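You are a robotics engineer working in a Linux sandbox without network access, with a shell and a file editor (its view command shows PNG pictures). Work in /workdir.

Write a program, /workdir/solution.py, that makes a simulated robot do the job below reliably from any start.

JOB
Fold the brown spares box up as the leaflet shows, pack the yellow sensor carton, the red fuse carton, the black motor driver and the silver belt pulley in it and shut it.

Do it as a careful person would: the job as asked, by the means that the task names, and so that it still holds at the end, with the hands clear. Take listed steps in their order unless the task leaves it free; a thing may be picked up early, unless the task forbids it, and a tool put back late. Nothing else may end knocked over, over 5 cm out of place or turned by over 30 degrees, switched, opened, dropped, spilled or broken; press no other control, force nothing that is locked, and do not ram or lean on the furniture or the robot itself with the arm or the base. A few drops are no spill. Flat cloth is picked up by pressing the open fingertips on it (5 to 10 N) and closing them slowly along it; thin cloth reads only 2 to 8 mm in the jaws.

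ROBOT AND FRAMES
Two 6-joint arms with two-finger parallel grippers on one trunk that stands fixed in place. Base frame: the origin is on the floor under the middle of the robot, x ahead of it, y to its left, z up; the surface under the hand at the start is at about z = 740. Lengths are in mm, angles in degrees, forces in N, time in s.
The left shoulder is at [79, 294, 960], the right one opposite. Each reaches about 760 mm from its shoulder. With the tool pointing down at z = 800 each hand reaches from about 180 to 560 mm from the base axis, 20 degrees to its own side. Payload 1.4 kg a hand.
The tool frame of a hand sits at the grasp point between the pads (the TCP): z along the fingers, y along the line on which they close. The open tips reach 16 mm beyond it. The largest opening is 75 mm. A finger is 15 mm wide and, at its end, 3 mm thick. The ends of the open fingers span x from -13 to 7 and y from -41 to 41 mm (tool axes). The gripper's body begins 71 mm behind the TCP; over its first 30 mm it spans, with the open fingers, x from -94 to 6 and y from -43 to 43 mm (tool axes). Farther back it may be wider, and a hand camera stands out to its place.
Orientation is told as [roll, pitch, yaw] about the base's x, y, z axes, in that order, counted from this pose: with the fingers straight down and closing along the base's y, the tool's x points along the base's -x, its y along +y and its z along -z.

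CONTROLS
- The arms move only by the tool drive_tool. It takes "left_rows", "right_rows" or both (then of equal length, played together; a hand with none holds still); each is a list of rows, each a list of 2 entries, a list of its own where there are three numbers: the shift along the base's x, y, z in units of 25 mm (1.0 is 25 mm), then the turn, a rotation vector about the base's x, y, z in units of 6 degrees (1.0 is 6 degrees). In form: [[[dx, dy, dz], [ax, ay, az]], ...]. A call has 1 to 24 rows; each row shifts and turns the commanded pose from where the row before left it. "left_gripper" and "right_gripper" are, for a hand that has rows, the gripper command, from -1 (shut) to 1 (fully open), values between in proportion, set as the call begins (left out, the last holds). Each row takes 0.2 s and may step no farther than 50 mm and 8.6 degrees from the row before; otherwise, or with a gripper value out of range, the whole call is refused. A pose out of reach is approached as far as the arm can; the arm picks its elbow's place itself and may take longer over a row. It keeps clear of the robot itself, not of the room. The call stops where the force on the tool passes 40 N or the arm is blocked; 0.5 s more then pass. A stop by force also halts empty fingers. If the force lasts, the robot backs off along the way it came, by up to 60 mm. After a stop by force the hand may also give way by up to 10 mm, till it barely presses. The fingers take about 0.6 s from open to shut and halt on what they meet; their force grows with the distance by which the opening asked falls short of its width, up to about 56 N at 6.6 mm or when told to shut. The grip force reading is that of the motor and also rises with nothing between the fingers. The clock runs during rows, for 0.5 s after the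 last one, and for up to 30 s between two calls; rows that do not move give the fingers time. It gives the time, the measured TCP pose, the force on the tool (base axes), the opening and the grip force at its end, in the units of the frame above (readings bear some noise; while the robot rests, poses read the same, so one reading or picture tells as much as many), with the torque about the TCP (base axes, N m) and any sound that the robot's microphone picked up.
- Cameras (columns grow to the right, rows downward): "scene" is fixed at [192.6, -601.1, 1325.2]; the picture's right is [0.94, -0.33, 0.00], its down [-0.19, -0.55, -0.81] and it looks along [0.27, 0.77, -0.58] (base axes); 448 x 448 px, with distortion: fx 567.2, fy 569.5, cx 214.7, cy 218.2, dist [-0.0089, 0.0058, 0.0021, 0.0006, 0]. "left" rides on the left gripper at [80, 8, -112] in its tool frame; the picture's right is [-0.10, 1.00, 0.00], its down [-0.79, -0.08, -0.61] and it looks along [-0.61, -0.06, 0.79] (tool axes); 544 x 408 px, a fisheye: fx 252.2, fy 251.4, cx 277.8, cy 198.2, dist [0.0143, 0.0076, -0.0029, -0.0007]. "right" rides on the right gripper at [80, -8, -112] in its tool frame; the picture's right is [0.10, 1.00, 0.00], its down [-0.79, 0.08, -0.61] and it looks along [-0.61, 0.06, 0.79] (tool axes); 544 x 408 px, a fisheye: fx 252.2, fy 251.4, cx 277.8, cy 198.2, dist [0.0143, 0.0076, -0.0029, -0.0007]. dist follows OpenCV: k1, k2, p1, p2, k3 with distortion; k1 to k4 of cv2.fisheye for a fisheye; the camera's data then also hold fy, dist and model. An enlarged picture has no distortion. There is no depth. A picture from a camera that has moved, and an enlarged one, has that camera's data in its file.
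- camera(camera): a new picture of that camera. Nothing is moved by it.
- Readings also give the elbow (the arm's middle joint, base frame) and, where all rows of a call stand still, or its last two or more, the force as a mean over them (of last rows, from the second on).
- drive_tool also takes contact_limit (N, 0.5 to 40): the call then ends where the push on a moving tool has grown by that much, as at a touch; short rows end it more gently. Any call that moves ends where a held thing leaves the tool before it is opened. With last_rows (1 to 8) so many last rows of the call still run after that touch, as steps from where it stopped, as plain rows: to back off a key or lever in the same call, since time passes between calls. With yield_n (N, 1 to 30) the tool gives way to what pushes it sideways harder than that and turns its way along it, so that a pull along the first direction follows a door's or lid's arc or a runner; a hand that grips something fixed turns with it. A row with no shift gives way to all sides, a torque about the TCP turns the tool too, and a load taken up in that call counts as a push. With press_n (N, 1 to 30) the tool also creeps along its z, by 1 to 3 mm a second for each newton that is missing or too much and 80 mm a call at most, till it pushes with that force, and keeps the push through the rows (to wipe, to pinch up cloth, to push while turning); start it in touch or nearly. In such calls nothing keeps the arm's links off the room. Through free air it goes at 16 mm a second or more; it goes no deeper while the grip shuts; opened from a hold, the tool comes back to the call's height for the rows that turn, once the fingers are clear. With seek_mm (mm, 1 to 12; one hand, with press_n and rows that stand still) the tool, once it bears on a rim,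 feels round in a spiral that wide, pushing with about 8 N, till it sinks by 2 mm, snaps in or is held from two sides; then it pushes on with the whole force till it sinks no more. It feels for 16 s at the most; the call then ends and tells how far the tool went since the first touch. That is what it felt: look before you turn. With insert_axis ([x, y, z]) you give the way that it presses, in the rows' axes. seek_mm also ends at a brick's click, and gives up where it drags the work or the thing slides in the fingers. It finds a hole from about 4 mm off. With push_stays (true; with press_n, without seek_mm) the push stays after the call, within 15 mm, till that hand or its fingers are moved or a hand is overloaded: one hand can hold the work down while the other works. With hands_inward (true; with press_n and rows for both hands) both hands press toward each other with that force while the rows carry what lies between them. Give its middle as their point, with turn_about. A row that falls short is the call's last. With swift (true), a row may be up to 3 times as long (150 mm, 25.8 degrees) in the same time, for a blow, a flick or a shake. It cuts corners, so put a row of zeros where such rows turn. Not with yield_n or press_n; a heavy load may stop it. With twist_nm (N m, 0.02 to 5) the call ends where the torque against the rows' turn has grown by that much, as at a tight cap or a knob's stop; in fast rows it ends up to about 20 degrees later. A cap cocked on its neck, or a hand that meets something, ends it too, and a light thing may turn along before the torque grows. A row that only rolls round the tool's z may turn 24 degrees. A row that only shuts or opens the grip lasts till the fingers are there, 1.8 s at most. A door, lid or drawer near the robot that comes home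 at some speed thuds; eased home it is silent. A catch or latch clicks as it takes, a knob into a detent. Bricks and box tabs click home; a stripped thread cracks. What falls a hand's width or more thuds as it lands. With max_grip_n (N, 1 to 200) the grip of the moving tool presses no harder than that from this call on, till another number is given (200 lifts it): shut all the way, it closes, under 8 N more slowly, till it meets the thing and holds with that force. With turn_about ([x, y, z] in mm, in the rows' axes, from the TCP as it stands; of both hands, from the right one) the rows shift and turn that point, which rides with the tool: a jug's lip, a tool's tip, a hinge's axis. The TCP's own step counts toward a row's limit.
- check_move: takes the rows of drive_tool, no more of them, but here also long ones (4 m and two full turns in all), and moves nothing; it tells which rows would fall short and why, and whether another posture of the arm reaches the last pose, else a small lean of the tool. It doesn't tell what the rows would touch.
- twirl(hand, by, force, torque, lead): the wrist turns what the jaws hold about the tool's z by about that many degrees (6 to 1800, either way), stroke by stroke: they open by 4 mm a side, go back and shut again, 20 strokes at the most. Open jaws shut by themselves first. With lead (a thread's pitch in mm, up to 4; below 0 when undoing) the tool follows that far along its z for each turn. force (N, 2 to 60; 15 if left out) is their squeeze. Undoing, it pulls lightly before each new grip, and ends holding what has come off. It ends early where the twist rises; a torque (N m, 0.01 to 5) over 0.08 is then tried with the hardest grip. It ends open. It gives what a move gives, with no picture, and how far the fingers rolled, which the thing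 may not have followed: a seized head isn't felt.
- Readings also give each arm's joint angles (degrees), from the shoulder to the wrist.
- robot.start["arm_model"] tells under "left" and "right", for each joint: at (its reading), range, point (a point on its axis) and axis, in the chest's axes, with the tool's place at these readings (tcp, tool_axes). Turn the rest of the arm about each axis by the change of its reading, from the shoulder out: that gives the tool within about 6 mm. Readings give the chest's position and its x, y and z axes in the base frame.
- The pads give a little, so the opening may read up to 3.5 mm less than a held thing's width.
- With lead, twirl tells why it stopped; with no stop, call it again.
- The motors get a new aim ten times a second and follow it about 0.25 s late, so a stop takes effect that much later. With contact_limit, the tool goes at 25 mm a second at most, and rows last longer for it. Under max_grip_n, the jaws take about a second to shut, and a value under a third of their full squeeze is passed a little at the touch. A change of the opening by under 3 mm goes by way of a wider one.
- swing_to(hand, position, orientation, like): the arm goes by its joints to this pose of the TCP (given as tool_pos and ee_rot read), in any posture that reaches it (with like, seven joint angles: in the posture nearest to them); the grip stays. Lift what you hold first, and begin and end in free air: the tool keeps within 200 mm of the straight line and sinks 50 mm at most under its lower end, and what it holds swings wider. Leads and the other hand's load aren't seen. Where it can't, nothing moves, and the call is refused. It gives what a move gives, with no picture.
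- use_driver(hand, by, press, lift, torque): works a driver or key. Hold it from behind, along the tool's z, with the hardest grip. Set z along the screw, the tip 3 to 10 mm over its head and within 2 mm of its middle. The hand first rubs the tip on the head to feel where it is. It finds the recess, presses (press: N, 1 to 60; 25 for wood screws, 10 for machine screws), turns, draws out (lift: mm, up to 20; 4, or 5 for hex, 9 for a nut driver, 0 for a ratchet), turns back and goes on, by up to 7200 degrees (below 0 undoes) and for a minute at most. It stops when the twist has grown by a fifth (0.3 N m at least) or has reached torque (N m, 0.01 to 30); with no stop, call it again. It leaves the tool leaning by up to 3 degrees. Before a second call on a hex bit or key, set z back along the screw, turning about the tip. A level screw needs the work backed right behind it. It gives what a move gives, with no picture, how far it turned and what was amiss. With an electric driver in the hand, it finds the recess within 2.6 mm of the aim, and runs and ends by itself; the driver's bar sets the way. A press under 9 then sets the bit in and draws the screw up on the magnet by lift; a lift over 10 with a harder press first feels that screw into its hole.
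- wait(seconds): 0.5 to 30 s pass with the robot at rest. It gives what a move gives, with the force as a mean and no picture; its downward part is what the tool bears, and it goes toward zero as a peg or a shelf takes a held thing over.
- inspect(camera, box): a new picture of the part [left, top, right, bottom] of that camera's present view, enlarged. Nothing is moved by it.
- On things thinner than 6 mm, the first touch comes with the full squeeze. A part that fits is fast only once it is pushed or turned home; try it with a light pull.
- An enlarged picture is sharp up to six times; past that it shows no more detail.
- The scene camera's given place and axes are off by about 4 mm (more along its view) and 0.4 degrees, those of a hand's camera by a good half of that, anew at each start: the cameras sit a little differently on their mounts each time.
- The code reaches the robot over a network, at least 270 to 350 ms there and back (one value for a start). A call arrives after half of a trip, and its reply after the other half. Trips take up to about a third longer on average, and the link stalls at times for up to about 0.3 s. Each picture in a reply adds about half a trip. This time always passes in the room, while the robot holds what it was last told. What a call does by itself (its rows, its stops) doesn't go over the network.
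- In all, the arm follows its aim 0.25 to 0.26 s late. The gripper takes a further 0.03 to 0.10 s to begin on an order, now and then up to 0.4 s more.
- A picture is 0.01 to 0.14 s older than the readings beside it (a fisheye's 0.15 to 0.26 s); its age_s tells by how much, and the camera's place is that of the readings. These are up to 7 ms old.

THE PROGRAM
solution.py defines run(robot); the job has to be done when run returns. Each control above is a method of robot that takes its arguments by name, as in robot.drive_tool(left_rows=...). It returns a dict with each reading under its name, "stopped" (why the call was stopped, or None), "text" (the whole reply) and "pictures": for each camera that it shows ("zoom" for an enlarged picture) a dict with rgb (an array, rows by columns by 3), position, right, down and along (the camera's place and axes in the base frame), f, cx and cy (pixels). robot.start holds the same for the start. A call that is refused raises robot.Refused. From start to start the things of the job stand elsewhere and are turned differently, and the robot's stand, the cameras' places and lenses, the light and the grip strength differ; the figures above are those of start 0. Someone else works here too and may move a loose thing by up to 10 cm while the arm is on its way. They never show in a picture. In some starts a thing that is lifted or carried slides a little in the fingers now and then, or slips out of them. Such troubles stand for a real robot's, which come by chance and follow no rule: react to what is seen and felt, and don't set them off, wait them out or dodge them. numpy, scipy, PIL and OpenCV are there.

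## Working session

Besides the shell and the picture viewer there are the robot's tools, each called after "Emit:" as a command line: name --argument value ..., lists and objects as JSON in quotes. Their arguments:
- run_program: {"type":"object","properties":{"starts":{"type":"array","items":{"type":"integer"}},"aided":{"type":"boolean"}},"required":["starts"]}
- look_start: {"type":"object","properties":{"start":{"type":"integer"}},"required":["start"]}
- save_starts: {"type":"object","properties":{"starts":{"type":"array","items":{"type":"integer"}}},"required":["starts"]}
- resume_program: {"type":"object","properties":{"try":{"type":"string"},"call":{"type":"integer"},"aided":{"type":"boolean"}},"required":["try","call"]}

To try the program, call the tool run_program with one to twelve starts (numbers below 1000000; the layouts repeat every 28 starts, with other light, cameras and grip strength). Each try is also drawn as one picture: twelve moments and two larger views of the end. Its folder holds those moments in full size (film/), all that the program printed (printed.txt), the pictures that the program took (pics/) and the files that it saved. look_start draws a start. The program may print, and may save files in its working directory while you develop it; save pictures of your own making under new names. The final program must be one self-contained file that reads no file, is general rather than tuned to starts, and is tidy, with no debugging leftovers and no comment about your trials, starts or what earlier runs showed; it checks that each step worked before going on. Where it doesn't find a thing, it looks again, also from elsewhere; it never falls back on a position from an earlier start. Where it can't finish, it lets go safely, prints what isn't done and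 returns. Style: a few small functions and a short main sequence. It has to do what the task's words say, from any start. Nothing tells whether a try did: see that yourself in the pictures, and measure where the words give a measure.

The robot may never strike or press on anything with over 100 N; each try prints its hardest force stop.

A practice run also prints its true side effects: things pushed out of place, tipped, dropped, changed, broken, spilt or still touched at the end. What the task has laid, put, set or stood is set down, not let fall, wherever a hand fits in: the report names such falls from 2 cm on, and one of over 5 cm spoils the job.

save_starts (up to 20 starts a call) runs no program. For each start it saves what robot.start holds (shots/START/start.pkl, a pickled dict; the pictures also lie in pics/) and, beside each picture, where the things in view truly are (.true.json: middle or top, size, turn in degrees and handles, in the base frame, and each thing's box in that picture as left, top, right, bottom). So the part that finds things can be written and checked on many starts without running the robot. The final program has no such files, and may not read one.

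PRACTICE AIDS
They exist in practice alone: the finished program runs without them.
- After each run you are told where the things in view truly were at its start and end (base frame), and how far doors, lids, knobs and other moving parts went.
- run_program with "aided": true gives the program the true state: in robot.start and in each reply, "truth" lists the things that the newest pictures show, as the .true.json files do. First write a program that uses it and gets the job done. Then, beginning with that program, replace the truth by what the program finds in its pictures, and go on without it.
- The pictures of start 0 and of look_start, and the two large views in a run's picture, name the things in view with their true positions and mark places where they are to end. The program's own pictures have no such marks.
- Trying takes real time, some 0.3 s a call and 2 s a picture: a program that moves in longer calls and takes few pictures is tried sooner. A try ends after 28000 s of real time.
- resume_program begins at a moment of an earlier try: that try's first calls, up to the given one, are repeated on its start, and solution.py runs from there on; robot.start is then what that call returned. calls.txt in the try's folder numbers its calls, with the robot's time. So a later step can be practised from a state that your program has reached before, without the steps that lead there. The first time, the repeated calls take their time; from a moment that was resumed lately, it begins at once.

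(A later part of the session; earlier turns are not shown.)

```bash
cd /workdir; cat src/a_geometry.py src/b_camera.py src/c_arm.py
```

```text
"""Folds the spares box as its leaflet shows, packs the four parts in it and shuts it.

Lengths are in mm, angles in degrees, forces in N.  The box frame has its origin on the mat under
the middle of the box's floor, u toward the far side wall, v toward the front wall and z up.
"""
import re
from collections import namedtuple
from contextlib import suppress
from copy import copy

import cv2
import numpy as np

RAD = np.pi / 180
TABLE = 740.0
CARD = 3.0
WALL = 54   # height of the folded box
HANDS = ("left", "right")
U, V, UP = np.eye(3)
DOWNWARD = np.diag([-1.0, 1.0, -1.0])


class Trouble(Exception):
    """A step did not go as planned."""


def turn(vector):
    """Rotation matrix of a rotation vector."""
    return cv2.Rodrigues(np.asarray(vector, float) * RAD)[0]


def turn_of(matrix):
    """Rotation vector of a rotation matrix."""
    return cv2.Rodrigues(matrix)[0].ravel() / RAD


def unit(vector):
    return vector / (np.linalg.norm(vector, axis=-1, keepdims=True) + 1e-12)


def skew(vector):
    return np.cross(np.eye(3), vector)


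def stance(azimuth, pitch=0.0, roll=0.0):
    """Tool axes with the camera toward azimuth, leaning that way by pitch and to its right by roll."""
    return turn(UP * azimuth) @ turn(U * roll) @ turn(V * pitch) @ np.diag([1.0, -1.0, -1.0])


# ---------------------------------------------------------------------------- the blank

Panel = namedtuple("Panel", "parent hinge outward outline")


def blank_panels():
    """The panels of the flat blank, parents first; outlines run anticlockwise."""
    def symmetric(half):
        return half + [(-u, v) for u, v in half[::-1]]

    inner = [(80.8, 134.3), (77.2, 182), (64, 182), (61.5, 185), (30.5, 185), (28, 182)]
    panels = {
        "floor": Panel(None, 0, U, symmetric([(84, -76.6), (84, 76.7)])),
        "front wall": Panel("floor", 76.7, V, symmetric([(85, 76.7), (85, 127.5)])),
        "wall top": Panel("front wall", 127.5, V, symmetric([(81, 127.5), (81, 134.3)])),
        "inner wall": Panel("wall top", 134.3, V, symmetric(inner)),
        "back wall": Panel("floor", 76.6, -V, symmetric([(83.4, -127.4), (83.4, -76.6)])),
        "lid": Panel("back wall", 127.4, -V, symmetric([(79.5, -270), (79.5, -127.4)])),
        "flap": Panel("lid", 270, -V, symmetric([(62.2, -311.2), (74, -270)])),
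    }
    for end, sign in (("far", 1), ("near", -1)):
        def mirrored(*points):
            return [(sign * u, v) for u, v in points][::sign]

        side = end + " side"
        panels[side] = Panel("floor", 84, sign * U, mirrored((84, -73), (134.5, -73), (134.5, 73), (84, 73)))
        panels[end + " front ear"] = Panel(
            side, 73.2, V, mirrored((87, 73.2), (132.3, 73.2), (132.3, 112), (121.7, 132), (87, 132)))
        panels[end + " back ear"] = Panel(
            side, 73.2, -V, mirrored((87.3, -130.7), (122, -130.7), (132.3, -111), (132.3, -73.2), (87.3, -73.2)))
        panels[end + " wing"] = Panel("lid", 79, sign * U, mirrored(
            (79, -263), (121.9, -245), (121.7, -179.5), (113, -162.3), (104.6, -149.6), (95.6, -139.8),
            (87.9, -134.6), (79, -133)))
    return panels


PANELS = blank_panels()
NAMES = list(PANELS)


def lineage(name):
    return [] if name is None else [name] + lineage(PANELS[name].parent)


CARRIED_BY = np.array([[crease in lineage(name) for crease in NAMES] for name in NAMES])
HINGES = np.array([p.outward * p.hinge + UP * CARD / 2 for p in PANELS.values()])
HINGE_AXES = np.array([np.cross(p.outward, UP) for p in PANELS.values()])


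def folded(angles):
    """Turn and shift that take each panel from the flat blank to its place at these crease angles."""
    turns, shifts = [np.eye(3)], [np.zeros(3)]
    for k, name in enumerate(NAMES[1:], 1):
        parent = NAMES.index(PANELS[name].parent)
        turns.append(turns[parent] @ turn(HINGE_AXES[k] * angles[k]))
        shifts.append(shifts[parent] + (turns[parent] - turns[k]) @ HINGES[k])
    return np.array(turns), np.array(shifts)


def outline_points(step, corners):
    """Points along the panels' rims in the card's mid-plane, their outward normals and their panels."""
    points, normals, owners = [], [], []
    for k, panel in enumerate(PANELS.values()):
        ring = np.c_[panel.outline, np.full(len(panel.outline), CARD / 2)]
        for a, b in zip(ring, np.roll(ring, -1, 0)):
            length, along = np.linalg.norm(b - a), unit(b - a)
            if corners:
                places = np.arange(0, length, step)
            else:
                places = np.linspace(2.5, length - 2.5, int(length / step)) if length > 8 else []
            points += [a + along * s for s in places]
            normals += [np.cross(along, UP)] * len(places)
            owners += [k] * len(places)
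    return np.array(points), np.array(normals), np.array(owners)


RIM = outline_points(4, corners=False)
CONTOUR = outline_points(16, corners=True)


# ---------------------------------------------------------------------------- pictures

MAT_HUE = np.array([-0.28, -0.15])
CARD_HUE = np.array([0.185, -0.27])
MOUNTS = {"left": (np.array([79.51, 7.66, -111.65]), turn([-28.43, -31.36, 91.76])),
          "right": (np.array([79.13, -7.76, -111.92]), turn([-30.57, -27.71, 81.09]))}


def sample(image, pixels, mode=cv2.INTER_LINEAR):
    pixels = pixels.astype("f4")
    return cv2.remap(image, pixels[..., 0], pixels[..., 1], mode)


def peak(values, places, half_width):
    """Place and height of each row's highest peak, between samples."""
    rows, best = np.arange(len(values)), values.argmax(1)
    near = np.clip(best[:, None] + np.arange(-half_width, half_width + 1), 0, values.shape[1] - 1)
    weights = np.maximum(values[rows[:, None], near], 0) ** 2 + 1e-12
    return (places[near] * weights).sum(1) / weights.sum(1), values[rows, best]


def robust_step(slopes, gaps, scale, stiffness, pull, looseness=1.0):
    """Step that closes the gaps, outliers aside, against a spring; also the stiffness after it."""
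    step = np.zeros(slopes.shape[1])
    for _ in range(5):
        weights = 1 / (scale ** 2 + (gaps - slopes @ step) ** 2) / looseness
        total = stiffness + slopes.T @ (slopes * weights[:, None])
        step = np.linalg.solve(total, slopes.T @ (weights * gaps) + stiffness @ pull)
    return step, total


class View:
    """A hand camera's picture, with its colour cast taken out by the mat's green."""

    def __init__(self, picture, cast=None):
        self.lens = picture
        self.rgb = cv2.GaussianBlur(picture["rgb"].astype("f4"), (0, 0), 0.7) + 3
        hue = np.log(self.rgb[..., [0, 2]] / self.rgb[..., [1]])
        lit = self.rgb.max(-1) > 22
        if cast is None:
            green = lit & (np.linalg.norm(hue - MAT_HUE, axis=-1) < 0.17)
            cast = np.median(hue[green], axis=0) - MAT_HUE if green.sum() > 2000 else np.zeros(2)
        self.cast, self.hue = cast, (hue - cast).astype("f4")
        self.red = np.where(lit, self.hue[..., 0], 0).astype("f4")
        self.mat = lit & (np.linalg.norm(self.hue - MAT_HUE, axis=-1) < 0.15)
        self.card = lit & (np.linalg.norm(self.hue - CARD_HUE - [0.06, -0.08], axis=-1) < 0.22)
        self.tone = (self.card.astype("f4") - self.mat)[::2, ::2].copy()
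        self.place = self.axes = None

    def pixels(self, points):
        """Where points show in the fisheye picture."""
        local = (points - self.place) @ self.axes
        off_axis = np.hypot(local[..., 0], local[..., 1]) + 1e-9
        angle = np.minimum(np.arctan2(off_axis, local[..., 2]), 1.7)
        bent = angle * np.polyval([*self.lens["dist"][::-1], 1], angle ** 2) / off_axis
        return local[..., :2] * bent[..., None] * [self.lens["f"], self.lens["fy"]] + [self.lens["cx"], self.lens["cy"]]

    def across(self, points, normals, tangents):
        """Pixels of rim points, the rim's normals there and how far a shift of a point moves it along them."""
        pixels = self.pixels(points)
        slopes = np.stack([self.pixels(points + 0.1 * axis) - pixels for axis in np.eye(3)], -1) / 0.1
        outward = unit(np.einsum("nij,nj->ni", slopes, tangents)) @ [[0, 1], [-1, 0]]
        outward *= np.sign(np.einsum("ni,nij,nj->n", outward, slopes, normals))[:, None]
        return pixels, outward, np.einsum("ni,nij->nj", outward, slopes)

    def shape(self, points, owners):
        """Half-size mask of the outlines through these points."""
        mask = np.zeros(self.tone.shape, "u1")
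        pixels = np.round(self.pixels(points) * 8).astype("i4")
        for outline in np.split(pixels, np.flatnonzero(np.diff(owners)) + 1):
            cv2.fillPoly(mask, [outline], 1, shift=4)
        return mask

    def contrast(self, pixels, outward):
        """How clear an edge of card runs near each pixel, from 0 to 1."""
        line = pixels[:, None] + outward[:, None] * np.arange(-5, 6)[:, None]
        shade, card = np.log(sample(self.rgb, line) + 1), sample(self.card.astype("f4"), line)
        steps = np.linalg.norm(shade[:, 2:] - shade[:, :-2], axis=-1) * card[:, :-2] * (1 - np.abs(np.arange(-4, 5)) / 12)
        return np.clip(steps.max(1) / 0.15 - 0.3, 0, 1)

    def card_edges(self, pixels, outward, reach):
        """How far out from each pixel the card gives way to the mat, and whether it does."""
        steps = np.arange(-reach - 3, reach + 3.01, 0.5)
        red = sample(self.red, pixels[:, None] + outward[:, None] * steps[:, None])
        drop = (red[:, 5:-7] - red[:, 7:-5]) * ((red[:, :-12] > 0.07) & (red[:, :-12] < 0.6) & (red[:, 12:] < -0.14))
        gaps, height = peak(drop, steps[6:-6], 2)
        return gaps, height > 0.04


def camera_mount(hand, view):
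    """The camera's true place and axes on the tool, from the outline of the open fingers."""
    depth = 13.5 - 6 * np.arange(10)
    outer = np.c_[np.full(10, 6.6), [40.27, 41.38, 42.43, 43.48, 44.58, 46.69, 49.17, 51.72, 54.18, 56.7], depth]
    inner = np.r_[[[4.1, 37.7, 15.5], [0.1, 37.67, 15.5], [-3.9, 37.7, 15.5]],
                  np.c_[-7.4 - 4.5 * np.arange(7), [37.83, 37.65, 37.48, 37.61, 37.75, 37.96, 38.1], depth[:7]]]
    finger = (np.r_[outer, inner, [[6.0, 38.8, 15.5]]], np.array([V] * 10 + [-V] * 10 + [U]),
              np.r_[np.gradient(outer, axis=0), np.gradient(inner, axis=0), [V]])
    points, normals, tangents = (np.r_[part, part * [1, -1, 1]] for part in finger)
    place, axes = MOUNTS[hand]
    change = np.zeros(6)
    for reach in (12, 8, 5, 3, 2, 2):
        view.place, view.axes = place + change[:3], turn(change[3:]) @ axes
        pixels, outward, slopes = view.across(points, normals, tangents)
        steps = np.arange(-reach - 1, reach + 1.01, 0.25)
        rgb = sample(view.rgb, pixels[:, None] + outward[:, None] * steps[:, None], cv2.INTER_CUBIC)
        grey = (np.ptp(rgb[:, :-8], axis=-1) < 25) & (rgb[:, :-8].max(-1) < 110)
        brighter = rgb[:, 6:-2].max(-1) > rgb[:, 2:-6].max(-1)
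        gaps, _ = peak(np.linalg.norm(rgb[:, 6:-2] - rgb[:, 2:-6], axis=-1) * brighter * (grey + 0.2), steps[4:-4], 4)
        slopes = -np.c_[slopes, np.cross(points - view.place, slopes) * RAD]
        change += robust_step(slopes, gaps, max(0.5, reach / 6), np.diag([0.25] * 3 + [16.0] * 3), -change)[0]
    return change


# ---------------------------------------------------------------------------- the arms

JOINTS = [0, 1, 3, 4, 5, 6]
SERVO = np.array([80, 80, 80, 10, 10, 10]) * RAD      # N m per degree of lag
FRICTION = np.array([0.3, 1.05, 0.7, 0.7, 0.6, 0.55])  # lag of a slowly moving joint
FLEX = np.array([0.05, 0.05, 0.05, 0.7, 1.05, 0])     # degrees per N m that the readings miss
LEAST_ELBOW = 33                                       # a straighter arm is not where it reads
MOST_STRETCH = 130, 23                                 # of the command beyond the tool; more reads as blocked

# What makes a reading differ from the truth: joint offsets, the shoulder's pose, sag, link lengths,
# a remainder that changes from pose to pose, and the camera's mount.
FAULT_SPREAD = np.array([1, 1.5, 1.5, 3, 2, 3, 6, 6, 6, 1.2, 1.2, 0.3, 0.1, 0.1, 0.2, 0.2, 2, 2, 2,
                         1, 1, 0.8, 0.2, 0.2, 0.2, 0.3, 0.3, 0.3, 0.2, 0.2, 0.2])
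FAULT_MEAN = np.r_[np.zeros(14), 0.7, 1.05, np.zeros(15)]
REMAINDER, OF_TOOL = np.arange(19, 25), 25

Way = namedtuple("Way", "point axes tip force pace", defaults=((0, 0, 15.5), (0, 0, 0), 30))
Way.__doc__ = "The tool's point tip goes to point (box frame) by pace mm a row, and pushes with force."


class Arm:
    """An arm's kinematics, and the commands that make its soft joints give a true pose and force."""

    margin = 0.3   # kept from the ends of the joints' ranges

    def __init__(self, hand, start):
        model, chest = start["arm_model"][hand], np.array([0, 0, 960.0])
        self.hand = hand
        self.zero, self.limits = np.array(model["at"])[JOINTS], np.array(model["range"])[JOINTS]
        self.limits[2, 0] = LEAST_ELBOW
        self.pivots, self.axes = np.array(model["point"])[JOINTS] + chest, unit(np.array(model["axis"])[JOINTS])
        self.tool = np.array(model["tcp"]) + chest, turn(turn_of(np.array(model["tool_axes"]).T))
        self.mounts, self.cast, self.trim = [], None, np.zeros(6)
        self.command = self.goal = self.joints = self.lag = self.spring = None
        self.adrift = False   # after a stop the command is only roughly known, till the arm next rests in free air

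    def forward(self, joints):
        """Tool place and axes, their rates per joint and the joints' pivots."""
        spin, shift, axes, pivots = np.eye(3), np.zeros(3), [], []
        for axis, pivot, angle in zip(self.axes, self.pivots, joints - self.zero):
            axes.append(spin @ axis)
            pivots.append(spin @ pivot + shift)
            spin = spin @ turn(axis * angle)
            shift = pivots[-1] - spin @ pivot
        place, axes, pivots = spin @ self.tool[0] + shift, np.array(axes), np.array(pivots)
        return place, spin @ self.tool[1], np.r_[np.cross(axes, place - pivots).T * RAD, axes.T], pivots

    def inverse(self, place, axes, joints=None):
        """Joint angles for a pose as the arm reads it, or None."""
        if joints is None:
            reach = place - self.pivots[0]
            joints = np.array([np.arctan2(reach[1], reach[0]) / RAD * self.axes[0, 2], 40, 90, 50, 90, 0])
        for _ in range(40):
            now, now_axes, rates, _ = self.forward(joints)
            miss = np.r_[place - now, turn_of(axes @ now_axes.T)]
            if np.abs(miss).max() < 0.05:
                return joints
            step = np.linalg.solve(rates.T @ rates + 0.01 * np.eye(6), rates.T @ miss)
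            joints = joints + step * min(1, 25 / np.abs(step).max())
        return None

    def slack(self, joints):
        """Distance of the joint that is nearest to an end of its range."""
        return -99 if joints is None else np.minimum(joints - self.limits[:, 0], self.limits[:, 1] - joints).min()

    def fault_effects(self, joints):
        """Shift and turn of the tool per unit of each fault."""
        place, axes, rates, pivots = self.forward(joints)
        masses = [pivots[2], pivots[3], place - axes @ [44, 0, 100]]
        loads = [sum(np.cross(m - pivots[k], -0.0118 * UP) @ rates[3:, k] for m in masses[min(k - 1, 2):])
                 for k in range(1, 5)]
        links = np.c_[unit(pivots[2] - pivots[1]), unit(pivots[3] - pivots[2]), rates[3:, 1]]
        none, same = np.zeros((3, 3)), np.eye(3)
        return np.hstack([rates, np.block([[same, skew(pivots[0] - place) * RAD], [none, same]]),
                          rates[:, 1:5] * loads, np.r_[links, none], np.eye(6),
                          np.block([[axes, skew(axes @ MOUNTS[self.hand][0]) @ axes * RAD], [none, axes]])])

    def true_pose(self, joints, faults):
        place, axes = self.forward(joints)[:2]
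        error = self.fault_effects(joints)[:, :OF_TOOL] @ faults[:OF_TOOL]
        return place + error[:3], turn(error[3:]) @ axes

    def bent(self, joints):
        """Joint readings less the bending that a push brings about."""
        return joints - (self.joints + self.spring - joints) * SERVO * FLEX * self.spring.any()

    def settings(self, place, axes, tip, force, faults):
        """Command that takes the tool on to a true pose, pushing with force at tip."""
        joints = self.joints
        for _ in range(2):
            error = self.fault_effects(joints)[:, :OF_TOOL] @ faults[:OF_TOOL]
            joints = self.inverse(place - error[:3], turn(-error[3:]) @ axes, joints)
            if joints is None:
                raise Trouble(f"the {self.hand} hand cannot reach {place.round()}")
        rates = self.forward(joints)[2]
        torques = rates.T @ np.r_[force / RAD, np.cross(axes @ tip, force)] / 1000
        most = FRICTION * (1 - 0.3 * np.clip((np.abs(joints - self.joints) - 0.5) / 2, 0, 1))
        self.lag, self.joints = np.clip(self.lag + (joints - self.joints) * FRICTION * 4, -most, most), joints
        spring = torques * (1 / SERVO + FLEX)
        stretch = np.linalg.norm((rates @ spring).reshape(2, 3), axis=1) / MOST_STRETCH
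        self.spring = spring / max(1, *stretch)
        wanted = joints + self.spring + self.lag + self.trim
        if self.slack(wanted) < self.margin:
            raise Trouble(f"the {self.hand} hand cannot reach {place.round()}")
        return self.forward(wanted)[:2]

    def commands(self, ways, origin, frame, faults):
        """Poses to command, one a row, so that the tool follows ways given in a frame."""
        poses = []
        for way in ways:
            place, axes, force = self.goal
            tip = np.array(way.tip, float)
            start, end, push = place + axes @ tip, origin + frame @ way.point, frame @ way.force
            spin = turn_of(frame @ way.axes @ axes.T)
            count = 1 + int(max(np.linalg.norm(end - start) / way.pace, np.linalg.norm(spin) / 7,
                                np.linalg.norm((push - force) / [2, 2, 5])))
            for part in np.arange(1, count + 1) / count:
                tilted = turn(spin * part) @ axes
                self.goal = start + (end - start) * part - tilted @ tip, tilted, force + (push - force) * part
                poses.append(self.settings(*self.goal[:2], tip, self.goal[2], faults))
        return poses


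def between(start, end, part):
    return start[0] + (end[0] - start[0]) * part, turn(turn_of(end[1] @ start[1].T) * part) @ start[1]


def within_rows(start, poses):
    """The poses, with more between those that lie farther apart than a row may step."""
    path = []
    for a, b in zip([start] + poses, poses):
        count = int(max(np.linalg.norm(b[0] - a[0]) / 49, np.linalg.norm(turn_of(b[1] @ a[1].T)) / 8.5)) + 1
        path += [between(a, b, part) for part in np.arange(1, count + 1) / count]
    return path


def rows_of(path):
    """Rows of drive_tool that lead from the first pose of a path through the others."""
    return [[((b[0] - a[0]) / 25).tolist(), (turn_of(b[1] @ a[1].T) / 6).tolist()] for a, b in zip(path, path[1:])]
```

```bash
cd /workdir; cat src/d_cell.py
```

```text
# ---------------------------------------------------------------------------- robot and box together

FAULTS = {"left": np.arange(31), "right": np.arange(31, 62)}
POSE = np.arange(62, 65)
ANGLES = np.arange(65, 65 + len(NAMES))
BASE_FRAME = np.array([0, 0, TABLE]), np.eye(3)

Fit = namedtuple("Fit", "state doubt agreeing strain")


def box_frame(state):
    x, y, yaw = state[POSE]
    return np.array([x, y, TABLE]), turn(UP * yaw)


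def placed(state, points, owners):
    """Base-frame places of points of the flat blank, and the panels' turns and shifts."""
    origin, frame = box_frame(state)
    turns, shifts = folded(state[ANGLES])
    turns, shifts = frame @ turns, shifts @ frame.T + origin
    return np.einsum("nij,nj->ni", turns[owners], points) + shifts[owners], turns, shifts


def box_shape(view, state):
    return view.shape(placed(state, CONTOUR[0], CONTOUR[2])[0], CONTOUR[2])


def overlap(view, state):
    """Card-coloured less mat-coloured pixels within the box's outline."""
    return float((box_shape(view, state) * view.tone).sum())


def rim_contrast(view, state, name):
    """How well the picture shows the free rim of a panel, and of what it carries, where the state has it."""
    panel = PANELS[name]
    use = CARRIED_BY[RIM[2], NAMES.index(name)] & (RIM[0] @ panel.outward > panel.hinge + 5)
    points, turns, _ = placed(state, RIM[0][use], RIM[2][use])
    turns = turns[RIM[2][use]]
    normals = np.einsum("nij,nj->ni", turns, RIM[1][use])
    facing = np.abs((unit(view.place - points) * turns[:, :, 2]).sum(1))
    contrast = view.contrast(*view.across(points, normals, np.cross(turns[:, :, 2], normals))[:2])
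    return (contrast * np.clip(facing / 0.25, 0.5, 1)).mean()


def climb(score, start, steps):
    """Pattern search for the highest score."""
    best, top = start, score(start)
    for size in (1, 0.5, 0.25, 0.125):
        for _ in range(12):
            trials = [best + sign * size * step for step in steps for sign in (1, -1)]
            scores = [score(trial) for trial in trials]
            if max(scores) <= top:
                break
            best, top = trials[int(np.argmax(scores))], max(scores)
    return best, top


def rim_gaps(view, state, reach):
    """Misses of the box's visible rim, and their rates per camera shift and turn and per box state."""
    points, turns, shifts = placed(state, RIM[0], RIM[2])
    normals, faces = np.einsum("nij,nj->ni", turns[RIM[2]], RIM[1]), turns[RIM[2], :, 2]
    sight = view.place - points
    points = points - faces * (np.sign((sight * normals).sum(1) * (sight * faces).sum(1)) * CARD / 2)[:, None]
    pixels, outward, slopes = view.across(points, normals, np.cross(faces, normals))
    beyond = sample(box_shape(view, state), (pixels + 5 * outward)[:, None] / 2, cv2.INTER_NEAREST)[:, 0]
    gaps, found = view.card_edges(pixels, outward, reach)
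    use = found & (beyond == 0)
    points, slopes = points[use], slopes[use]
    hinges = np.einsum("kij,kj->ki", turns, HINGES) + shifts
    swings = np.cross(np.einsum("kij,kj->ki", turns, HINGE_AXES), points[:, None] - hinges)
    by_angle = np.einsum("nki,ni->nk", swings, slopes) * CARRIED_BY[RIM[2][use]] * RAD
    by_yaw = np.cross(points - box_frame(state)[0], slopes)[:, 2] * RAD
    return gaps[use], -np.c_[slopes, np.cross(points - view.place, slopes) * RAD], np.c_[slopes[:, :2], by_yaw, by_angle]


class Cell:
    """The robot, with one running estimate of its arms' faults, the box's pose and its crease angles."""

    def __init__(self, robot):
        self.robot, self.reply, self.clicks, self.carrier = robot, robot.start, 0, None
        self.arms = {hand: Arm(hand, robot.start) for hand in HANDS}
        self.state = np.r_[FAULT_MEAN, FAULT_MEAN, 350, 50, 0, np.zeros(len(NAMES))]
        self.doubt = np.diag(np.r_[FAULT_SPREAD, FAULT_SPREAD, 200, 200, 90, np.full(len(NAMES), 0.01)] ** 2)
        for hand in HANDS:
            self.resume(hand)

    def joints(self, hand):
        return np.array(self.reply[hand + "_joint angles"])[JOINTS]

    def reading(self, hand):
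        """The tool's place and axes as the robot reads them."""
        roll, pitch, yaw = self.reply[hand + "_ee_rot"]
        return np.array(self.reply[hand + "_tool_pos"], float), turn(UP * yaw) @ turn(V * pitch) @ turn(U * roll) @ DOWNWARD

    def gap(self, hand):
        return self.reply[hand + "_finger_gap"]

    def tip(self, hand, tip=(0, 0, 15.5)):
        """Where a point of the tool is in the box frame."""
        arm = self.arms[hand]
        place, axes = arm.true_pose(arm.bent(self.joints(hand)), self.state[FAULTS[hand]])
        origin, frame = box_frame(self.state)
        return (place + axes @ tip - origin) @ frame

    def resume(self, hand, command=None):
        """Goes on from where the arm is."""
        arm = self.arms[hand]
        arm.joints, arm.lag, arm.spring = self.joints(hand), np.zeros(6), np.zeros(6)
        arm.command, arm.adrift = command or self.reading(hand), False
        arm.goal = *arm.true_pose(arm.joints, self.state[FAULTS[hand]]), np.zeros(3)

    def move(self, ways, gaps=None, hold=1, frame=None, **options):
        """Takes the hands along their ways together, then rests for some rows; gaps are finger openings."""
        frame, gaps = frame or box_frame(self.state), gaps or {}
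        arms = {hand: copy(self.arms[hand]) for hand in HANDS if hand in ways or hand in gaps}
        paths = {hand: arm.commands(ways.get(hand, []), *frame, self.state[FAULTS[hand]]) for hand, arm in arms.items()}
        self.arms.update(arms)
        while any(paths.values()) or hold:
            paths, hold = self.drive(paths, gaps, hold, options), 0
        for hand, arm in arms.items():
            if arm.adrift and not arm.spring.any() and self.tip(hand)[2] > WALL + 8:
                self.resume(hand, arm.forward(self.joints(hand) + arm.lag + arm.trim)[:2])

    def drive(self, paths, gaps, hold, options):
        """Commands as much of the paths as one call takes, and returns what is left of them."""
        starts = {hand: self.arms[hand].command for hand in paths}
        paths = {hand: [starts[hand]] + within_rows(starts[hand], path) for hand, path in paths.items()}
        count = max(map(len, paths.values())) + hold
        paths = {hand: (path + path[-1:] * count)[:count] for hand, path in paths.items()}
        self.reply = self.robot.drive_tool(**{hand + "_rows": rows_of(path[:25]) for hand, path in paths.items()},
                                           **{hand + "_gripper": gap / 37.5 - 1 for hand, gap in gaps.items()}, **options)
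        stopped, done = self.reply["stopped"], min(24, count - 1)
        self.clicks += self.reply["text"].count("click")
        if not stopped:
            for hand, path in paths.items():
                self.arms[hand].command = path[done]
            if "short" in self.reply["text"]:
                raise Trouble("a move fell short")
            return {hand: path[done + 1:] for hand, path in paths.items()}
        row = re.search(r"row (\d+)", stopped)
        row = int(row[1]) if row else done
        rest = {hand: paths[hand][max(row, 2):] or paths[hand][-1:] if hand in paths else [self.arms[hand].command] for hand in HANDS}
        for hand in HANDS:
            self.arms[hand].command, self.arms[hand].adrift = self.reading(hand), True
            if "blocked" in stopped and hand in stopped:
                rest[hand][-1] = between(self.reading(hand), rest[hand][-1], 0.85)
        if "held thing left" not in stopped and not ("blocked" in stopped and row >= done - hold):
            raise Trouble(stopped)
        return rest

    def pause(self, seconds):
        self.reply = self.robot.wait(seconds=seconds)

    def feasible(self, hand, choices):
        """The key of the first of some lists of ways that the hand can follow with room to spare."""
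        for key, ways in choices.items():
            arm = copy(self.arms[hand])
            arm.margin = 6
            try:
                arm.commands(ways, *box_frame(self.state), self.state[FAULTS[hand]])
                return key
            except Trouble:
                continue
        raise Trouble(f"the {hand} hand cannot reach its work")

    def reaches(self, hand, way):
        """Whether the hand can take up a way's pose, given over the table, with room to spare."""
        arm = self.arms[hand]
        return arm.slack(arm.inverse(BASE_FRAME[0] + way.point - way.axes @ way.tip, way.axes)) > 7

    def miss(self, hand, way):
        return way.point - self.tip(hand, way.tip)

    def swing(self, hand, point, axes):
        """Takes a hand by its joints to a point over the table; its command is then known for sure."""
        place, tilt = BASE_FRAME[0] + point, axes @ DOWNWARD
        euler = np.array([np.arctan2(tilt[2, 1], tilt[2, 2]), -np.arcsin(tilt[2, 0]), np.arctan2(tilt[1, 0], tilt[0, 0])])
        self.reply = self.robot.swing_to(hand=hand, position=place.tolist(), orientation=(euler / RAD).tolist())
        self.resume(hand, (place, axes))

    def angle(self, name):
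        return self.state[ANGLES[NAMES.index(name)]]

    def expect(self, name, angle, spread=6.0):
        """Notes that a crease has been worked and should now stand near this angle."""
        index = ANGLES[NAMES.index(name)]
        self.forget([index], [angle], [spread])

    def forget(self, indices, values, spreads):
        self.state[indices] = values
        self.doubt[indices, :] = self.doubt[:, indices] = 0
        self.doubt[indices, indices] = np.square(spreads)

    def aim_camera(self, hand, view, state):
        """Sets the view's camera pose; returns its shift and turn per unit of each fault."""
        arm, joints = self.arms[hand], self.joints(hand)
        mount = np.median(arm.mounts, axis=0) if arm.mounts else np.zeros(6)
        place, axes = arm.forward(joints)[:2]
        effects = arm.fault_effects(joints)
        error = effects @ state[FAULTS[hand]]
        axes = turn(error[3:]) @ axes
        stalk = axes @ (MOUNTS[hand][0] + mount[:3])
        view.place, view.axes = place + error[:3] + stalk, axes @ turn(mount[3:]) @ MOUNTS[hand][1]
        return np.r_[effects[:3] - skew(stalk) @ effects[3:] * RAD, effects[3:]]

    def view(self, hand):
        arm = self.arms[hand]
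        view = View(self.robot.camera(camera=hand)["pictures"][hand], arm.cast)
        arm.cast = view.cast
        if not arm.goal[2].any():
            arm.trim += 0.25 * np.clip(arm.joints - self.joints(hand), -1, 1)
        if len(arm.mounts) < 5 and self.gap(hand) > 74.5:
            arm.mounts.append(camera_mount(hand, view))
        self.forget(FAULTS[hand][REMAINDER], 0, FAULT_SPREAD[REMAINDER])
        self.aim_camera(hand, view, self.state)
        return view

    def fit(self, hand, view, guess, leeway):
        """The estimate that fits the box's rim in a view, if the box may have moved by leeway."""
        doubt, state = self.doubt.copy(), guess.copy()
        doubt[POSE, POSE] += np.square([leeway, leeway, leeway / 3])
        stiffness = np.linalg.inv(doubt)
        for reach in (24, 16, 10, 6, 4, 3, 3):
            by_fault = self.aim_camera(hand, view, state)
            gaps, by_camera, by_box = rim_gaps(view, state, reach)
            slopes = np.zeros((len(gaps), len(state)))
            slopes[:, FAULTS[hand]], slopes[:, POSE[0]:] = by_camera @ by_fault, by_box
            step, total = robust_step(slopes, gaps, max(0.5, reach / 5), stiffness, self.state - state, looseness=6)
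            state += step
        change = state - self.state
        return Fit(state, np.linalg.inv(total), int((np.abs(gaps - slopes @ step) < 1).sum()), change @ stiffness @ change)

    def update(self, hand, view, guess, leeway):
        """Takes a view into the estimate and notes in it how many rim points agree."""
        fit = self.fit(hand, view, self.state, leeway)
        if fit.strain > 15 or np.abs(guess - fit.state)[POSE].max() > 8:
            others = self.fit(hand, view, guess, leeway), self.fit(hand, view, guess, 80)
            fit = max(zip((fit, *others), (0, 0, 12)), key=lambda f: f[0].agreeing / 3 - f[0].strain - f[1])[0]
        view.agreeing = fit.agreeing if fit.agreeing >= 30 and fit.strain < 60 else 0
        if view.agreeing:
            self.state, self.doubt = fit.state, fit.doubt
        self.aim_camera(hand, view, self.state)
        return view

    def choose(self, view, shapes):
        """Takes on the one of some sets of crease angles that fits a view best."""
        def score(shape):
            state = self.state.copy()
            state[ANGLES[[NAMES.index(name) for name in shape]]] = list(shape.values())
            return rim_contrast(view, state, next(iter(shape))) + overlap(view, state) / 1000

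        for name, angle in max(shapes, key=score).items():
            self.expect(name, angle, 4)

    def look(self, hand, creases=(), leeway=1.0, shapes=()):
        """Finds the box anew in a hand's picture, with no trust in the named creases, or in one of some shapes."""
        view, axes = self.view(hand), np.eye(len(self.state))
        for name in creases:
            self.choose(view, [{name: angle} for angle in range(-60 if name.endswith(" ear") else 0, 121, 3)])
        if shapes:
            self.choose(view, shapes)
        guess, _ = climb(lambda s: overlap(view, s) - 4 * np.linalg.norm((s - self.state)[POSE] * [1, 1, 3]),
                         self.state, axes[POSE] * [[24], [24], [8]])
        return self.update(hand, view, guess, leeway)

    def find_blank(self, hand):
        """Searches a hand's picture for the flat blank, wherever it lies."""
        view, axes = self.view(hand), np.eye(len(self.state))
        seeds = []
        for yaw in range(-180, 180, 30):
            for y in (-150, 50, 250):
                seed = self.state.copy()
                seed[POSE] = 340, y, yaw
                seeds.append(climb(lambda s: overlap(view, s), seed, axes[POSE] * [[60], [60], [20]]))
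        guess = max(seeds, key=lambda seed: seed[1])[0]
        self.forget(POSE, guess[POSE], [40, 40, 15])
        return self.update(hand, view, guess, 0)
```

```bash
cd /workdir; cat src/e_fold.py
```

```text
# ---------------------------------------------------------------------------- folding

OWN_SIDE = {"left": 1, "right": -1}
OTHER = {"left": "right", "right": "left"}
CORNER = np.array([6.6, 0, 15.5])   # of the fingertips, on the camera's side
HOLD = 19
SETTING_TIME = 4                    # for which a crease is held bent, so that it springs back less


def abreast(hand, pitch, lean=0.0):
    """Jaws along u and the camera on the hand's own side, leaning to that side by pitch and toward u by lean."""
    return stance(90 * OWN_SIDE[hand], pitch, lean * OWN_SIDE[hand])


def waiting(hand, distance=100):
    """Where a hand has a good view of the box."""
    return Way((0, distance * OWN_SIDE[hand], 115), abreast(hand, 10))


def stand_by(cell, hands=HANDS, gap=75):
    cell.move({hand: [waiting(hand, 155)] for hand in hands}, dict.fromkeys(hands, gap))


def press_ways(spot, axes, force):
    """Ways that bring shut fingers down on a spot of the card and press it with a force."""
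    return [Way((*spot[:2], max(75, spot[2] + 35)), axes, CORNER), Way(spot + 13 * UP, axes, CORNER),
            Way(spot, axes, CORNER, pace=5), Way(spot, axes, CORNER, -force * UP / 2), Way(spot, axes, CORNER, -force * UP)]


def holding(hand, lean):
    """Jaws along v and the camera toward the robot, leaning to the hand's own side."""
    return stance(180 + 20 * OWN_SIDE[hand], 0, lean * OWN_SIDE[hand])


class Holder:
    """A hand that pins the card to the mat at a spot."""

    def __init__(self, hand, u, v, axes, force, height=CARD):
        self.hand, self.spot = hand, np.array([u, v, height])
        self.ways = press_ways(self.spot, axes, force)

    def hover(self):
        return {self.hand: self.ways[:1]}

    def press(self):
        return {self.hand: self.ways[1:]}

    def brace(self, force):
        return {self.hand: [self.ways[-1]._replace(force=self.ways[-1].force + force)]}

    def release(self):
        return {self.hand: self.ways[2::-1]}


class Leaf:
    """A panel whose parent lies flat, and the hands that fold it up; lift is the force this takes at its rim,
    push the one that makes the rim cling to a fingertip."""

    SPAN = 40

    def __init__(self, name, hand, holder, length, lift=4.0, push=8.2, pitch=33):
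        self.name, self.hand, self.holder, self.length = name, hand, holder, length
        self.lift, self.push, self.pitch = lift, push, pitch
        self.outward, self.deepest = PANELS[name].outward, max(0.3 * length, 15)
        self.outer = V * np.sign(self.axes(0)[:, 1] @ self.outward)
        self.nail, self.pad = CORNER - 2.3 * self.outer, CORNER + self.SPAN / 2 * self.outer

    def axes(self, lean):
        """Jaws across the crease, leaning toward it."""
        if self.outward[0]:
            return abreast(self.hand, self.pitch, -self.outward[0] * lean)
        return stance(180, self.pitch, -self.outward[1] * lean)

    def rim(self, along, angle):
        """The lower edge of the rim at a crease angle, and the panel's direction and normal."""
        crease = np.cross(self.outward, UP)
        radial, normal = turn(crease * angle) @ self.outward, turn(crease * angle) @ UP
        hinge = self.outward * PANELS[self.name].hinge + np.abs(crease) * along + UP * CARD / 2
        return hinge + radial * self.length - normal * CARD / 2, radial, normal

    def beside(self, along, height, lean=5, tip=CORNER, force=(0, 0, 0), pace=30):
        return Way(self.rim(along, 0)[0] + 17 * self.outward + height * UP, self.axes(lean), tip, force, pace)

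    def landing(self, along, lean, tip):
        """Ways that set a fingertip on the mat beside the flat panel."""
        return [*[self.beside(along, 32, lean, tip)] * 2, self.beside(along, 14, lean, tip, pace=10),
                self.beside(along, 0, lean, tip, pace=4), *[self.beside(along, 0, lean, tip, -4 * UP)] * 2]

    def land(self, cell, along, lean, tip):
        """Feels for the mat, and returns how much higher than known it lies."""
        ways = self.landing(along, lean, tip)
        cell.move({self.hand: ways}, hold=0)
        return -cell.miss(self.hand, ways[-1])[2] * UP

    def pry(self, cell, along, push):
        """Pushes the flat rim toward the other hand with shut fingers, and carries it up by friction."""
        raised, rim = self.land(cell, along, 4, self.nail), self.rim(along, 0)[0]
        line = (self.holder.spot - rim) * [1, 1, 0]
        inward = line / -(line @ self.outward)
        ways = [Way(rim + raised, self.axes(4), self.nail, max(push, 7) * inward - down * UP, 10) for down in (3, 3, 3, 2)]
        cell.move({self.hand: ways, **self.holder.brace(-0.8 * push * inward)})
        if cell.miss(self.hand, ways[0]) @ self.outward < 10:
            ways = []
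            for angle in range(0, 43, 4):
                rim, _, normal = self.rim(along, angle)
                force = turn(np.cross(self.outward, UP) * angle) @ inward * push + self.lift * min(angle / 13, 1) * normal
                ways.append(Way(rim + raised, self.axes(np.clip(angle - 14, 4, 16)), self.nail, force))
            cell.move({self.hand: ways})
        cell.move({self.hand: [self.beside(along, 40), self.beside(along, 75)], **self.holder.brace(0)})

    def sweep(self, along, first, last, undercut):
        """Ways on which the outer finger, leaning outward, leads the raised panel round its crease."""
        flush, ways = 90 - undercut, []
        depth = np.clip(self.rim(along, first)[0][2] - 2, 4, self.deepest)
        for angle in np.linspace(first + 4, last, int(last - first) // 8 + 1):
            rim, radial, normal = self.rim(along, angle)
            reach = np.interp(angle, [flush - self.length / 3, flush + 20], [depth, self.deepest])
            force = np.interp(angle - first, [0, 35], [0.75 if first < 45 else 0.3, 1]) * normal
            force -= np.interp(angle, [25, 70], [1.25, 0]) * radial
            ways.append(Way(rim - reach * self.rim(along, max(angle, flush))[1], self.axes(-undercut), self.pad, force * self.lift))
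        return ways

    def felt_angle(self, cell):
        """The crease's angle by the place of the outer fingertip; 0 if that cannot be on the panel."""
        tip = cell.tip(self.hand, self.pad)
        out, up = tip @ self.outward - PANELS[self.name].hinge, tip[2] - CARD / 2
        return np.arctan2(max(up, 0), out) / RAD if 14 < np.hypot(out, up) < self.length + 1 else 0

    def flatten(self, cell, along, way):
        """Pushes the upright panel on, always square to it, till it is pressed on its parent; returns whether it is."""
        force, aim = np.linalg.norm(way.force), 98
        for _ in range(14):
            angle = self.felt_angle(cell)
            stiffness = np.interp(angle, [90, 170], [0.07, 0.2])
            force = max(force + (aim - angle) * stiffness, 1.5)
            if angle < 55 or force > 15:
                break
            aim = angle + min(18 if angle < 150 else 25, (17 - force) / stiffness)
            rim, radial, _ = self.rim(along, aim)
            way = way._replace(point=rim - self.deepest * radial, force=force * self.rim(along, min(angle + 4, 170))[2], pace=8)
            cell.move({self.hand: [way], **self.holder.brace(3 * self.outward * np.sin(aim * RAD))}, hold=0)
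        if angle > 145:
            cell.pause(SETTING_TIME)
        rim, radial, _ = self.rim(along, 120)
        back = rim - self.deepest * radial if angle > 55 else rim + 20 * UP
        cell.move({self.hand: [way._replace(force=(0, 0, 0), pace=30), Way(back, way.axes, way.tip)]}, hold=0)
        return angle > 145

    def lead(self, cell, along, flat):
        """Leads the raised panel upright, or on till it lies flat, and lets it spring back; returns whether it got there."""
        first, last = min(cell.angle(self.name), 80), 98 if flat else 92
        choices = {undercut: self.landing(along, -undercut, self.pad) + self.sweep(along, first, last, undercut)
                   for undercut in (15, 10, 5, 0)}
        undercut = cell.feasible(self.hand, choices)
        ways, start = self.sweep(along, first, last, undercut), self.rim(along, first)[0]
        if start[2] > self.deepest + 12:
            outside, height = start + 17 * self.outward, start[2] - self.deepest - 7
            entry = [Way(outside + 20 * UP, ways[0].axes, self.pad)] * 2
        else:
            outside, entry = self.rim(along, 0)[0] + 17 * self.outward, []
            height = self.land(cell, along, -undercut, self.pad)[2] + np.clip(start[2] - 6, 1, 4)
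        entry += [Way(np.r_[outside[:2], height], ways[0].axes, self.pad, pace=12)] * 2
        entry += [entry[-1]._replace(point=np.r_[start[:2], height] - 5 * self.outward, pace=5)]
        entry += [entry[-1]._replace(force=np.interp(first, [25, 60], [1, 0]) * (-1.25 * self.lift * self.outward - UP))] * 2
        cell.move({self.hand: entry + ways, **self.holder.brace(3 * self.outward)})
        done = not flat or self.flatten(cell, along, ways[-1])
        away = ways[-1]._replace(point=ways[-1].point + 35 * self.outward + 25 * UP, force=(0, 0, 0))
        cell.move({self.hand: [away, self.beside(along, 75)], **self.holder.brace(0)})
        return done

    def fold_up(self, cell, pry_at, along, rest):
        """Folds the panel, again and again until it stays up at about its angle of rest."""
        hand, holder, flat = self.hand, self.holder, rest > 90
        cell.move({hand: [self.beside(pry_at, 75)], **holder.hover()}, dict.fromkeys(HANDS, 0))
        cell.look(holder.hand, leeway=3)
        cell.move(holder.press())
        cell.look(hand, leeway=5)
        for tries, push in enumerate(np.array([1, 1.12, 0.88, 1.05, 0.93, 1.12]) * self.push):
            if cell.angle(self.name) < 12:
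                cell.move({}, {hand: 0}, hold=2)
                self.pry(cell, pry_at, push)
                cell.expect(self.name, 10, 7)
                cell.look(hand, leeway=8)
                if self.rim(along, cell.angle(self.name))[0][2] < 3:
                    continue
            cell.move({}, {hand: self.SPAN}, hold=2)
            done = self.lead(cell, along, flat)
            for name in NAMES:
                if PANELS[name].parent == self.name:
                    cell.expect(name, -40 * done if flat else 22, 12)
            cell.look(hand, [self.name], leeway=6)
            if cell.angle(self.name) > rest - 14 and (done or tries > 2):
                return cell.expect(self.name, rest if flat else cell.angle(self.name), 4)
        raise Trouble(f"the {self.name} does not come up")


def raise_side(cell, sign):
    hand = "left" if sign > 0 else "right"
    own, holder = OWN_SIDE[hand], OTHER[hand]
    holder = Holder(holder, -44 if sign > 0 else 33, -26 * own, holding(holder, 29), HOLD)
    side = "far" if sign > 0 else "near"
    Leaf(side + " side", hand, holder, 50.5).fold_up(cell, 0, 20 * own, 93)
    cell.move(holder.release())


def on_panel(cell, name, point, angles):
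    """Box-frame place of a point of a panel, and the panel's turn, were some creases at other angles."""
    turns, shifts = folded([angles.get(crease, cell.angle(crease)) for crease in NAMES])
    k = NAMES.index(name)
    return turns[k] @ point + shifts[k], turns[k]


def ear_ways(cell, name, hand, azimuth, first, last):
    """Ways on which the jaws twist an ear in, holding its side wall upright, and ease it back to where it will rest."""
    sign, end = np.sign(PANELS[name].outline[0])
    reach = 42 if azimuth * end > 0 else 33
    ways = []
    for angle in *np.linspace(first, last, 11), 0.8 * last, 0.6 * last - 4:
        point = on_panel(cell, name, (sign * 110, end * (73 + reach), CARD / 2), {name: min(angle, 146), PANELS[name].parent: 90})[0]
        lean = turn(U * OWN_SIDE[hand] * np.interp(angle, [10, 70], [-14, 0])) @ turn(V * -6 * sign)
        ways.append(Way(point, lean @ stance(azimuth + sign * end * angle)))
    return ways


def turn_ear_in(cell, name, hand):
    """Takes an ear loosely between the fingers and twists it in as far as the wrist goes."""
    sign, end = np.sign(PANELS[name].outline[0])
    lasts = [last for last in (154, 144, 134, 64, 52, 40, 28) if last > cell.angle(name) + 45]
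    choices = {(last, ahead, azimuth): ear_ways(cell, name, hand, azimuth, cell.angle(name) + ahead, last)
               for last in lasts for ahead in (0, 12, 24) for azimuth in (90, -90)}
    ways = choices[cell.feasible(hand, choices)]
    top = on_panel(cell, name, (sign * 124, end * 110, CARD / 2), {})[0]
    start, rest = ways[0]._replace(point=np.r_[top[:2], ways[0].point[2]]), ways[-1]
    cell.move({hand: [start._replace(point=start.point + 42 * UP)] * 2 + [start._replace(pace=14)]}, {hand: 46})
    cell.move({}, {hand: 7}, hold=2)
    cell.move({hand: [ways[0]._replace(pace=6), *ways[1:-2]]})
    cell.pause(SETTING_TIME)
    cell.move({hand: ways[-2:]}, hold=0)
    cell.move({hand: [rest, rest, rest._replace(point=rest.point + 40 * UP, pace=20), waiting(hand)]}, {hand: 30})


def pinch_ear(cell, name):
    """Pushes a back ear on and pinches it flat against its side wall, so that it stays clear of the back wall."""
    sign = np.sign(PANELS[name].outline[0][0])
    leaning = 45 * max(np.cos(cell.angle(PANELS[name].parent) * RAD), 0)

    def astride(u, v, height=32, pace=8):
        return Way((sign * (u + leaning), v, height), abreast("right", 26), (-6, 0, 15.5), pace=pace)

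    behind = -88 - 35 * max(np.cos(cell.angle(name) * RAD), 0)
    cell.move({"right": [astride(71, behind, 80, 30)] * 2 + [astride(71, behind, pace=14), astride(71, -46)]}, {"right": 44})
    cell.move({"right": [astride(82, -44, pace=4)]}, {"right": 0}, hold=3)
    cell.pause(SETTING_TIME)
    cell.move({"right": [astride(71, -46, pace=4), astride(71, -85), astride(71, -85, 80, 20), waiting("right")]}, {"right": 44})


def turn_ears_in(cell, end):
    worker = "left" if end == "front" else "right"
    holder = Holder(OTHER[worker], 0, 162 if end == "back" else -170, abreast(OTHER[worker], 22), 16)
    cell.move({worker: [waiting(worker)], **holder.hover()}, {holder.hand: 0})
    cell.move(holder.press())
    names = [f"{side} {end} ear" for side in ("far", "near")]
    cell.look(worker, names, leeway=5)
    for name in names:
        for _ in range(4):
            if cell.angle(name) > 62:
                break
            turn_ear_in(cell, name, worker)
            cell.expect(PANELS[name].parent, cell.angle(PANELS[name].parent), 5)
            cell.look(worker, [name])
        else:
            if cell.angle(name) < 50:
                raise Trouble(f"the {name} does not turn in")
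        if end == "back":
            pinch_ear(cell, name)
            cell.expect(name, 102, 5)
    cell.move(holder.release())


def rolled(wall, top, inner):
    return {"front wall": wall, "wall top": top, "inner wall": inner}


def roll_over(cell, leaf):
    """Rolls the inner wall over the ears with one finger while the other backs the front wall; returns whether it went over."""
    def way(span, wall, over, inward, down):
        over = max(over, cell.angle("wall top") + cell.angle("inner wall") - 10)
        spot = 0, 134.3 + np.interp(over, [90, 135], [27, 32]), 0
        point = on_panel(cell, "inner wall", spot, rolled(wall, over * 0.6, over * 0.4))[0]
        axes = leaf.axes(np.interp(over, [80, 135], [-26, -10]))
        return Way(point, axes, CORNER - (span / 2 + 1.5) * leaf.outer, -inward * V - down * UP, 9)

    # front wall, roll beyond it, inward and downward force: the wall is drawn off the ears as the roll meets them
    ways = [way(50, *stage) for stage in [(cell.angle("front wall"), 0, 0.5, -0.5), (70, 0, 1, -0.3), (88, 3, 1.2, 0), (91, 25, 2.4, 1.1),
                                          (91, 48, 3.1, 2.8), (91, 66, 2.5, 4.2), (90, 80, 1, 5), (88, 95, 0.5, 6)]]
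    outside = ways[0]._replace(point=ways[0].point + 32 * V, force=(0, 0, 0), pace=30)
    cell.move({leaf.hand: [outside._replace(point=outside.point + 25 * UP), outside]}, {leaf.hand: 50})
    cell.move({leaf.hand: ways}, hold=0)
    ways = [way(35, *stage) for stage in [(88, 95, 0, 6), (88, 110, -0.5, 7), (90, 125, -0.5, 7), (90, 138, -0.5, 7)]]
    cell.move({leaf.hand: ways}, {leaf.hand: 35}, hold=0)
    return cell.miss(leaf.hand, ways[-1])[2] > -16


def pinch_roll(cell, leaf):
    """Squeezes the roll shut, then rubs the inner wall down with a light grip until its tabs click into their slots."""
    hand, clicks = leaf.hand, cell.clicks

    def astride(v, height, lean, down=0):
        return Way((0, v, height), leaf.axes(lean), CORNER, -down * UP, 3)

    cell.move({hand: [astride(66, 21, 0, 3)._replace(pace=5)]}, {hand: 25})
    cell.move({OTHER[hand]: leaf.holder.release()[OTHER[hand]] + [waiting(OTHER[hand], 155)]})
    for squeeze in (11, 16, 8, 13):
        cell.move({hand: [astride(67, 12, 6, 3), astride(67, 12, 6)]}, {hand: 30}, hold=2, max_grip_n=200)
        cell.move({hand: [astride(75, 16, 4)]}, {hand: 0}, hold=3)
        cell.move({hand: [astride(73, 16, 0, 3)]}, {hand: 0}, hold=2, max_grip_n=squeeze)
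        cell.move({hand: [astride(75, 12, 8, 12), astride(78, 7, 18, 17)]}, hold=3)
        cell.move({hand: [astride(73, 10, 4)]}, hold=0)
        if cell.clicks >= clicks + 2:
            break


def press_roll(cell, hand):
    """Presses on the rolled wall's top, which seats the tabs."""
    ways = press_ways(np.array([0, 77, WALL]), abreast(hand, 0), 22)
    cell.move({hand: ways[:1]}, {hand: 6})
    cell.move({hand: ways[1:]}, hold=3)
    cell.move({hand: [*ways[2::-1], waiting(hand)]})


def front_stands(cell, clicked=False):
    """Looks down on the front wall: does it stand rolled over, or how far has it sprung back?"""
    sprung = [rolled(wall, top, inner) for wall in range(0, 66, 5) for top in (3, 25, 50) for inner in (0, 22, 45, 68)]
    cell.move({"left": [Way((-20, 50, 110), stance(180, 10))], "right": [waiting("right", 155)]}, {"left": 75}, hold=2)
    cell.look("left", leeway=8, shapes=[rolled(90, 85, 95)] + ([] if clicked else sprung))
    return clicked or cell.angle("front wall") > 78


def roll_front(cell):
    holder = Holder("right", 0, -32, abreast("right", 36), 18)
    leaf = Leaf("front wall", "left", holder, 105.3, 2.3, 7.3, 15)
    if cell.angle("front wall") < 22:
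        cell.expect("front wall", cell.angle("front wall") + cell.angle("wall top") / 2)
        cell.expect("wall top", 0, 3)
        leaf.fold_up(cell, 0, 0, 36)
    else:
        cell.move({"left": [waiting("left", 155)], **holder.hover()}, {"right": 0})
        cell.move(holder.press())
        cell.look("left", leeway=3)
    if roll_over(cell, leaf):
        pinch_roll(cell, leaf)
    else:
        cell.move({"left": [Way((0, 80, 85), leaf.axes(-10), CORNER, pace=15)]})
        cell.move(holder.release())
    free = Way((0, 75, cell.tip("left", CORNER)[2]), leaf.axes(2), CORNER)
    cell.move({"left": [free] * 3 + [free._replace(point=(0, 75, 90))]}, {"left": 75}, hold=0, max_grip_n=200)


def raise_front(cell):
    clicks = cell.clicks
    if cell.angle("front wall") < 5 or not front_stands(cell):
        roll_front(cell)
        if not front_stands(cell, cell.clicks >= clicks + 2):
            raise Trouble("the front wall's tabs do not hold")
    for name in "far side", "near side", "far front ear", "near front ear", "front wall":
        cell.expect(name, 90, 1)
    if cell.clicks < clicks + 2:
        press_roll(cell, "left")


def raise_wing(cell, sign):
    holder = Holder("left", *((-40, -182) if sign > 0 else (52, -168)), holding("left", 29), HOLD)
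    Leaf("far wing" if sign > 0 else "near wing", "right", holder, 42.8).fold_up(cell, -205, -225, 102)
    cell.move(holder.release())


def raise_flap(cell):
    holder = Holder("left", -10, -175, holding("left", 25), HOLD)
    Leaf("flap", "right", holder, 41.2, 4.6, 9.4, 15).fold_up(cell, 0, 0, 102)
    cell.move(holder.release())
```

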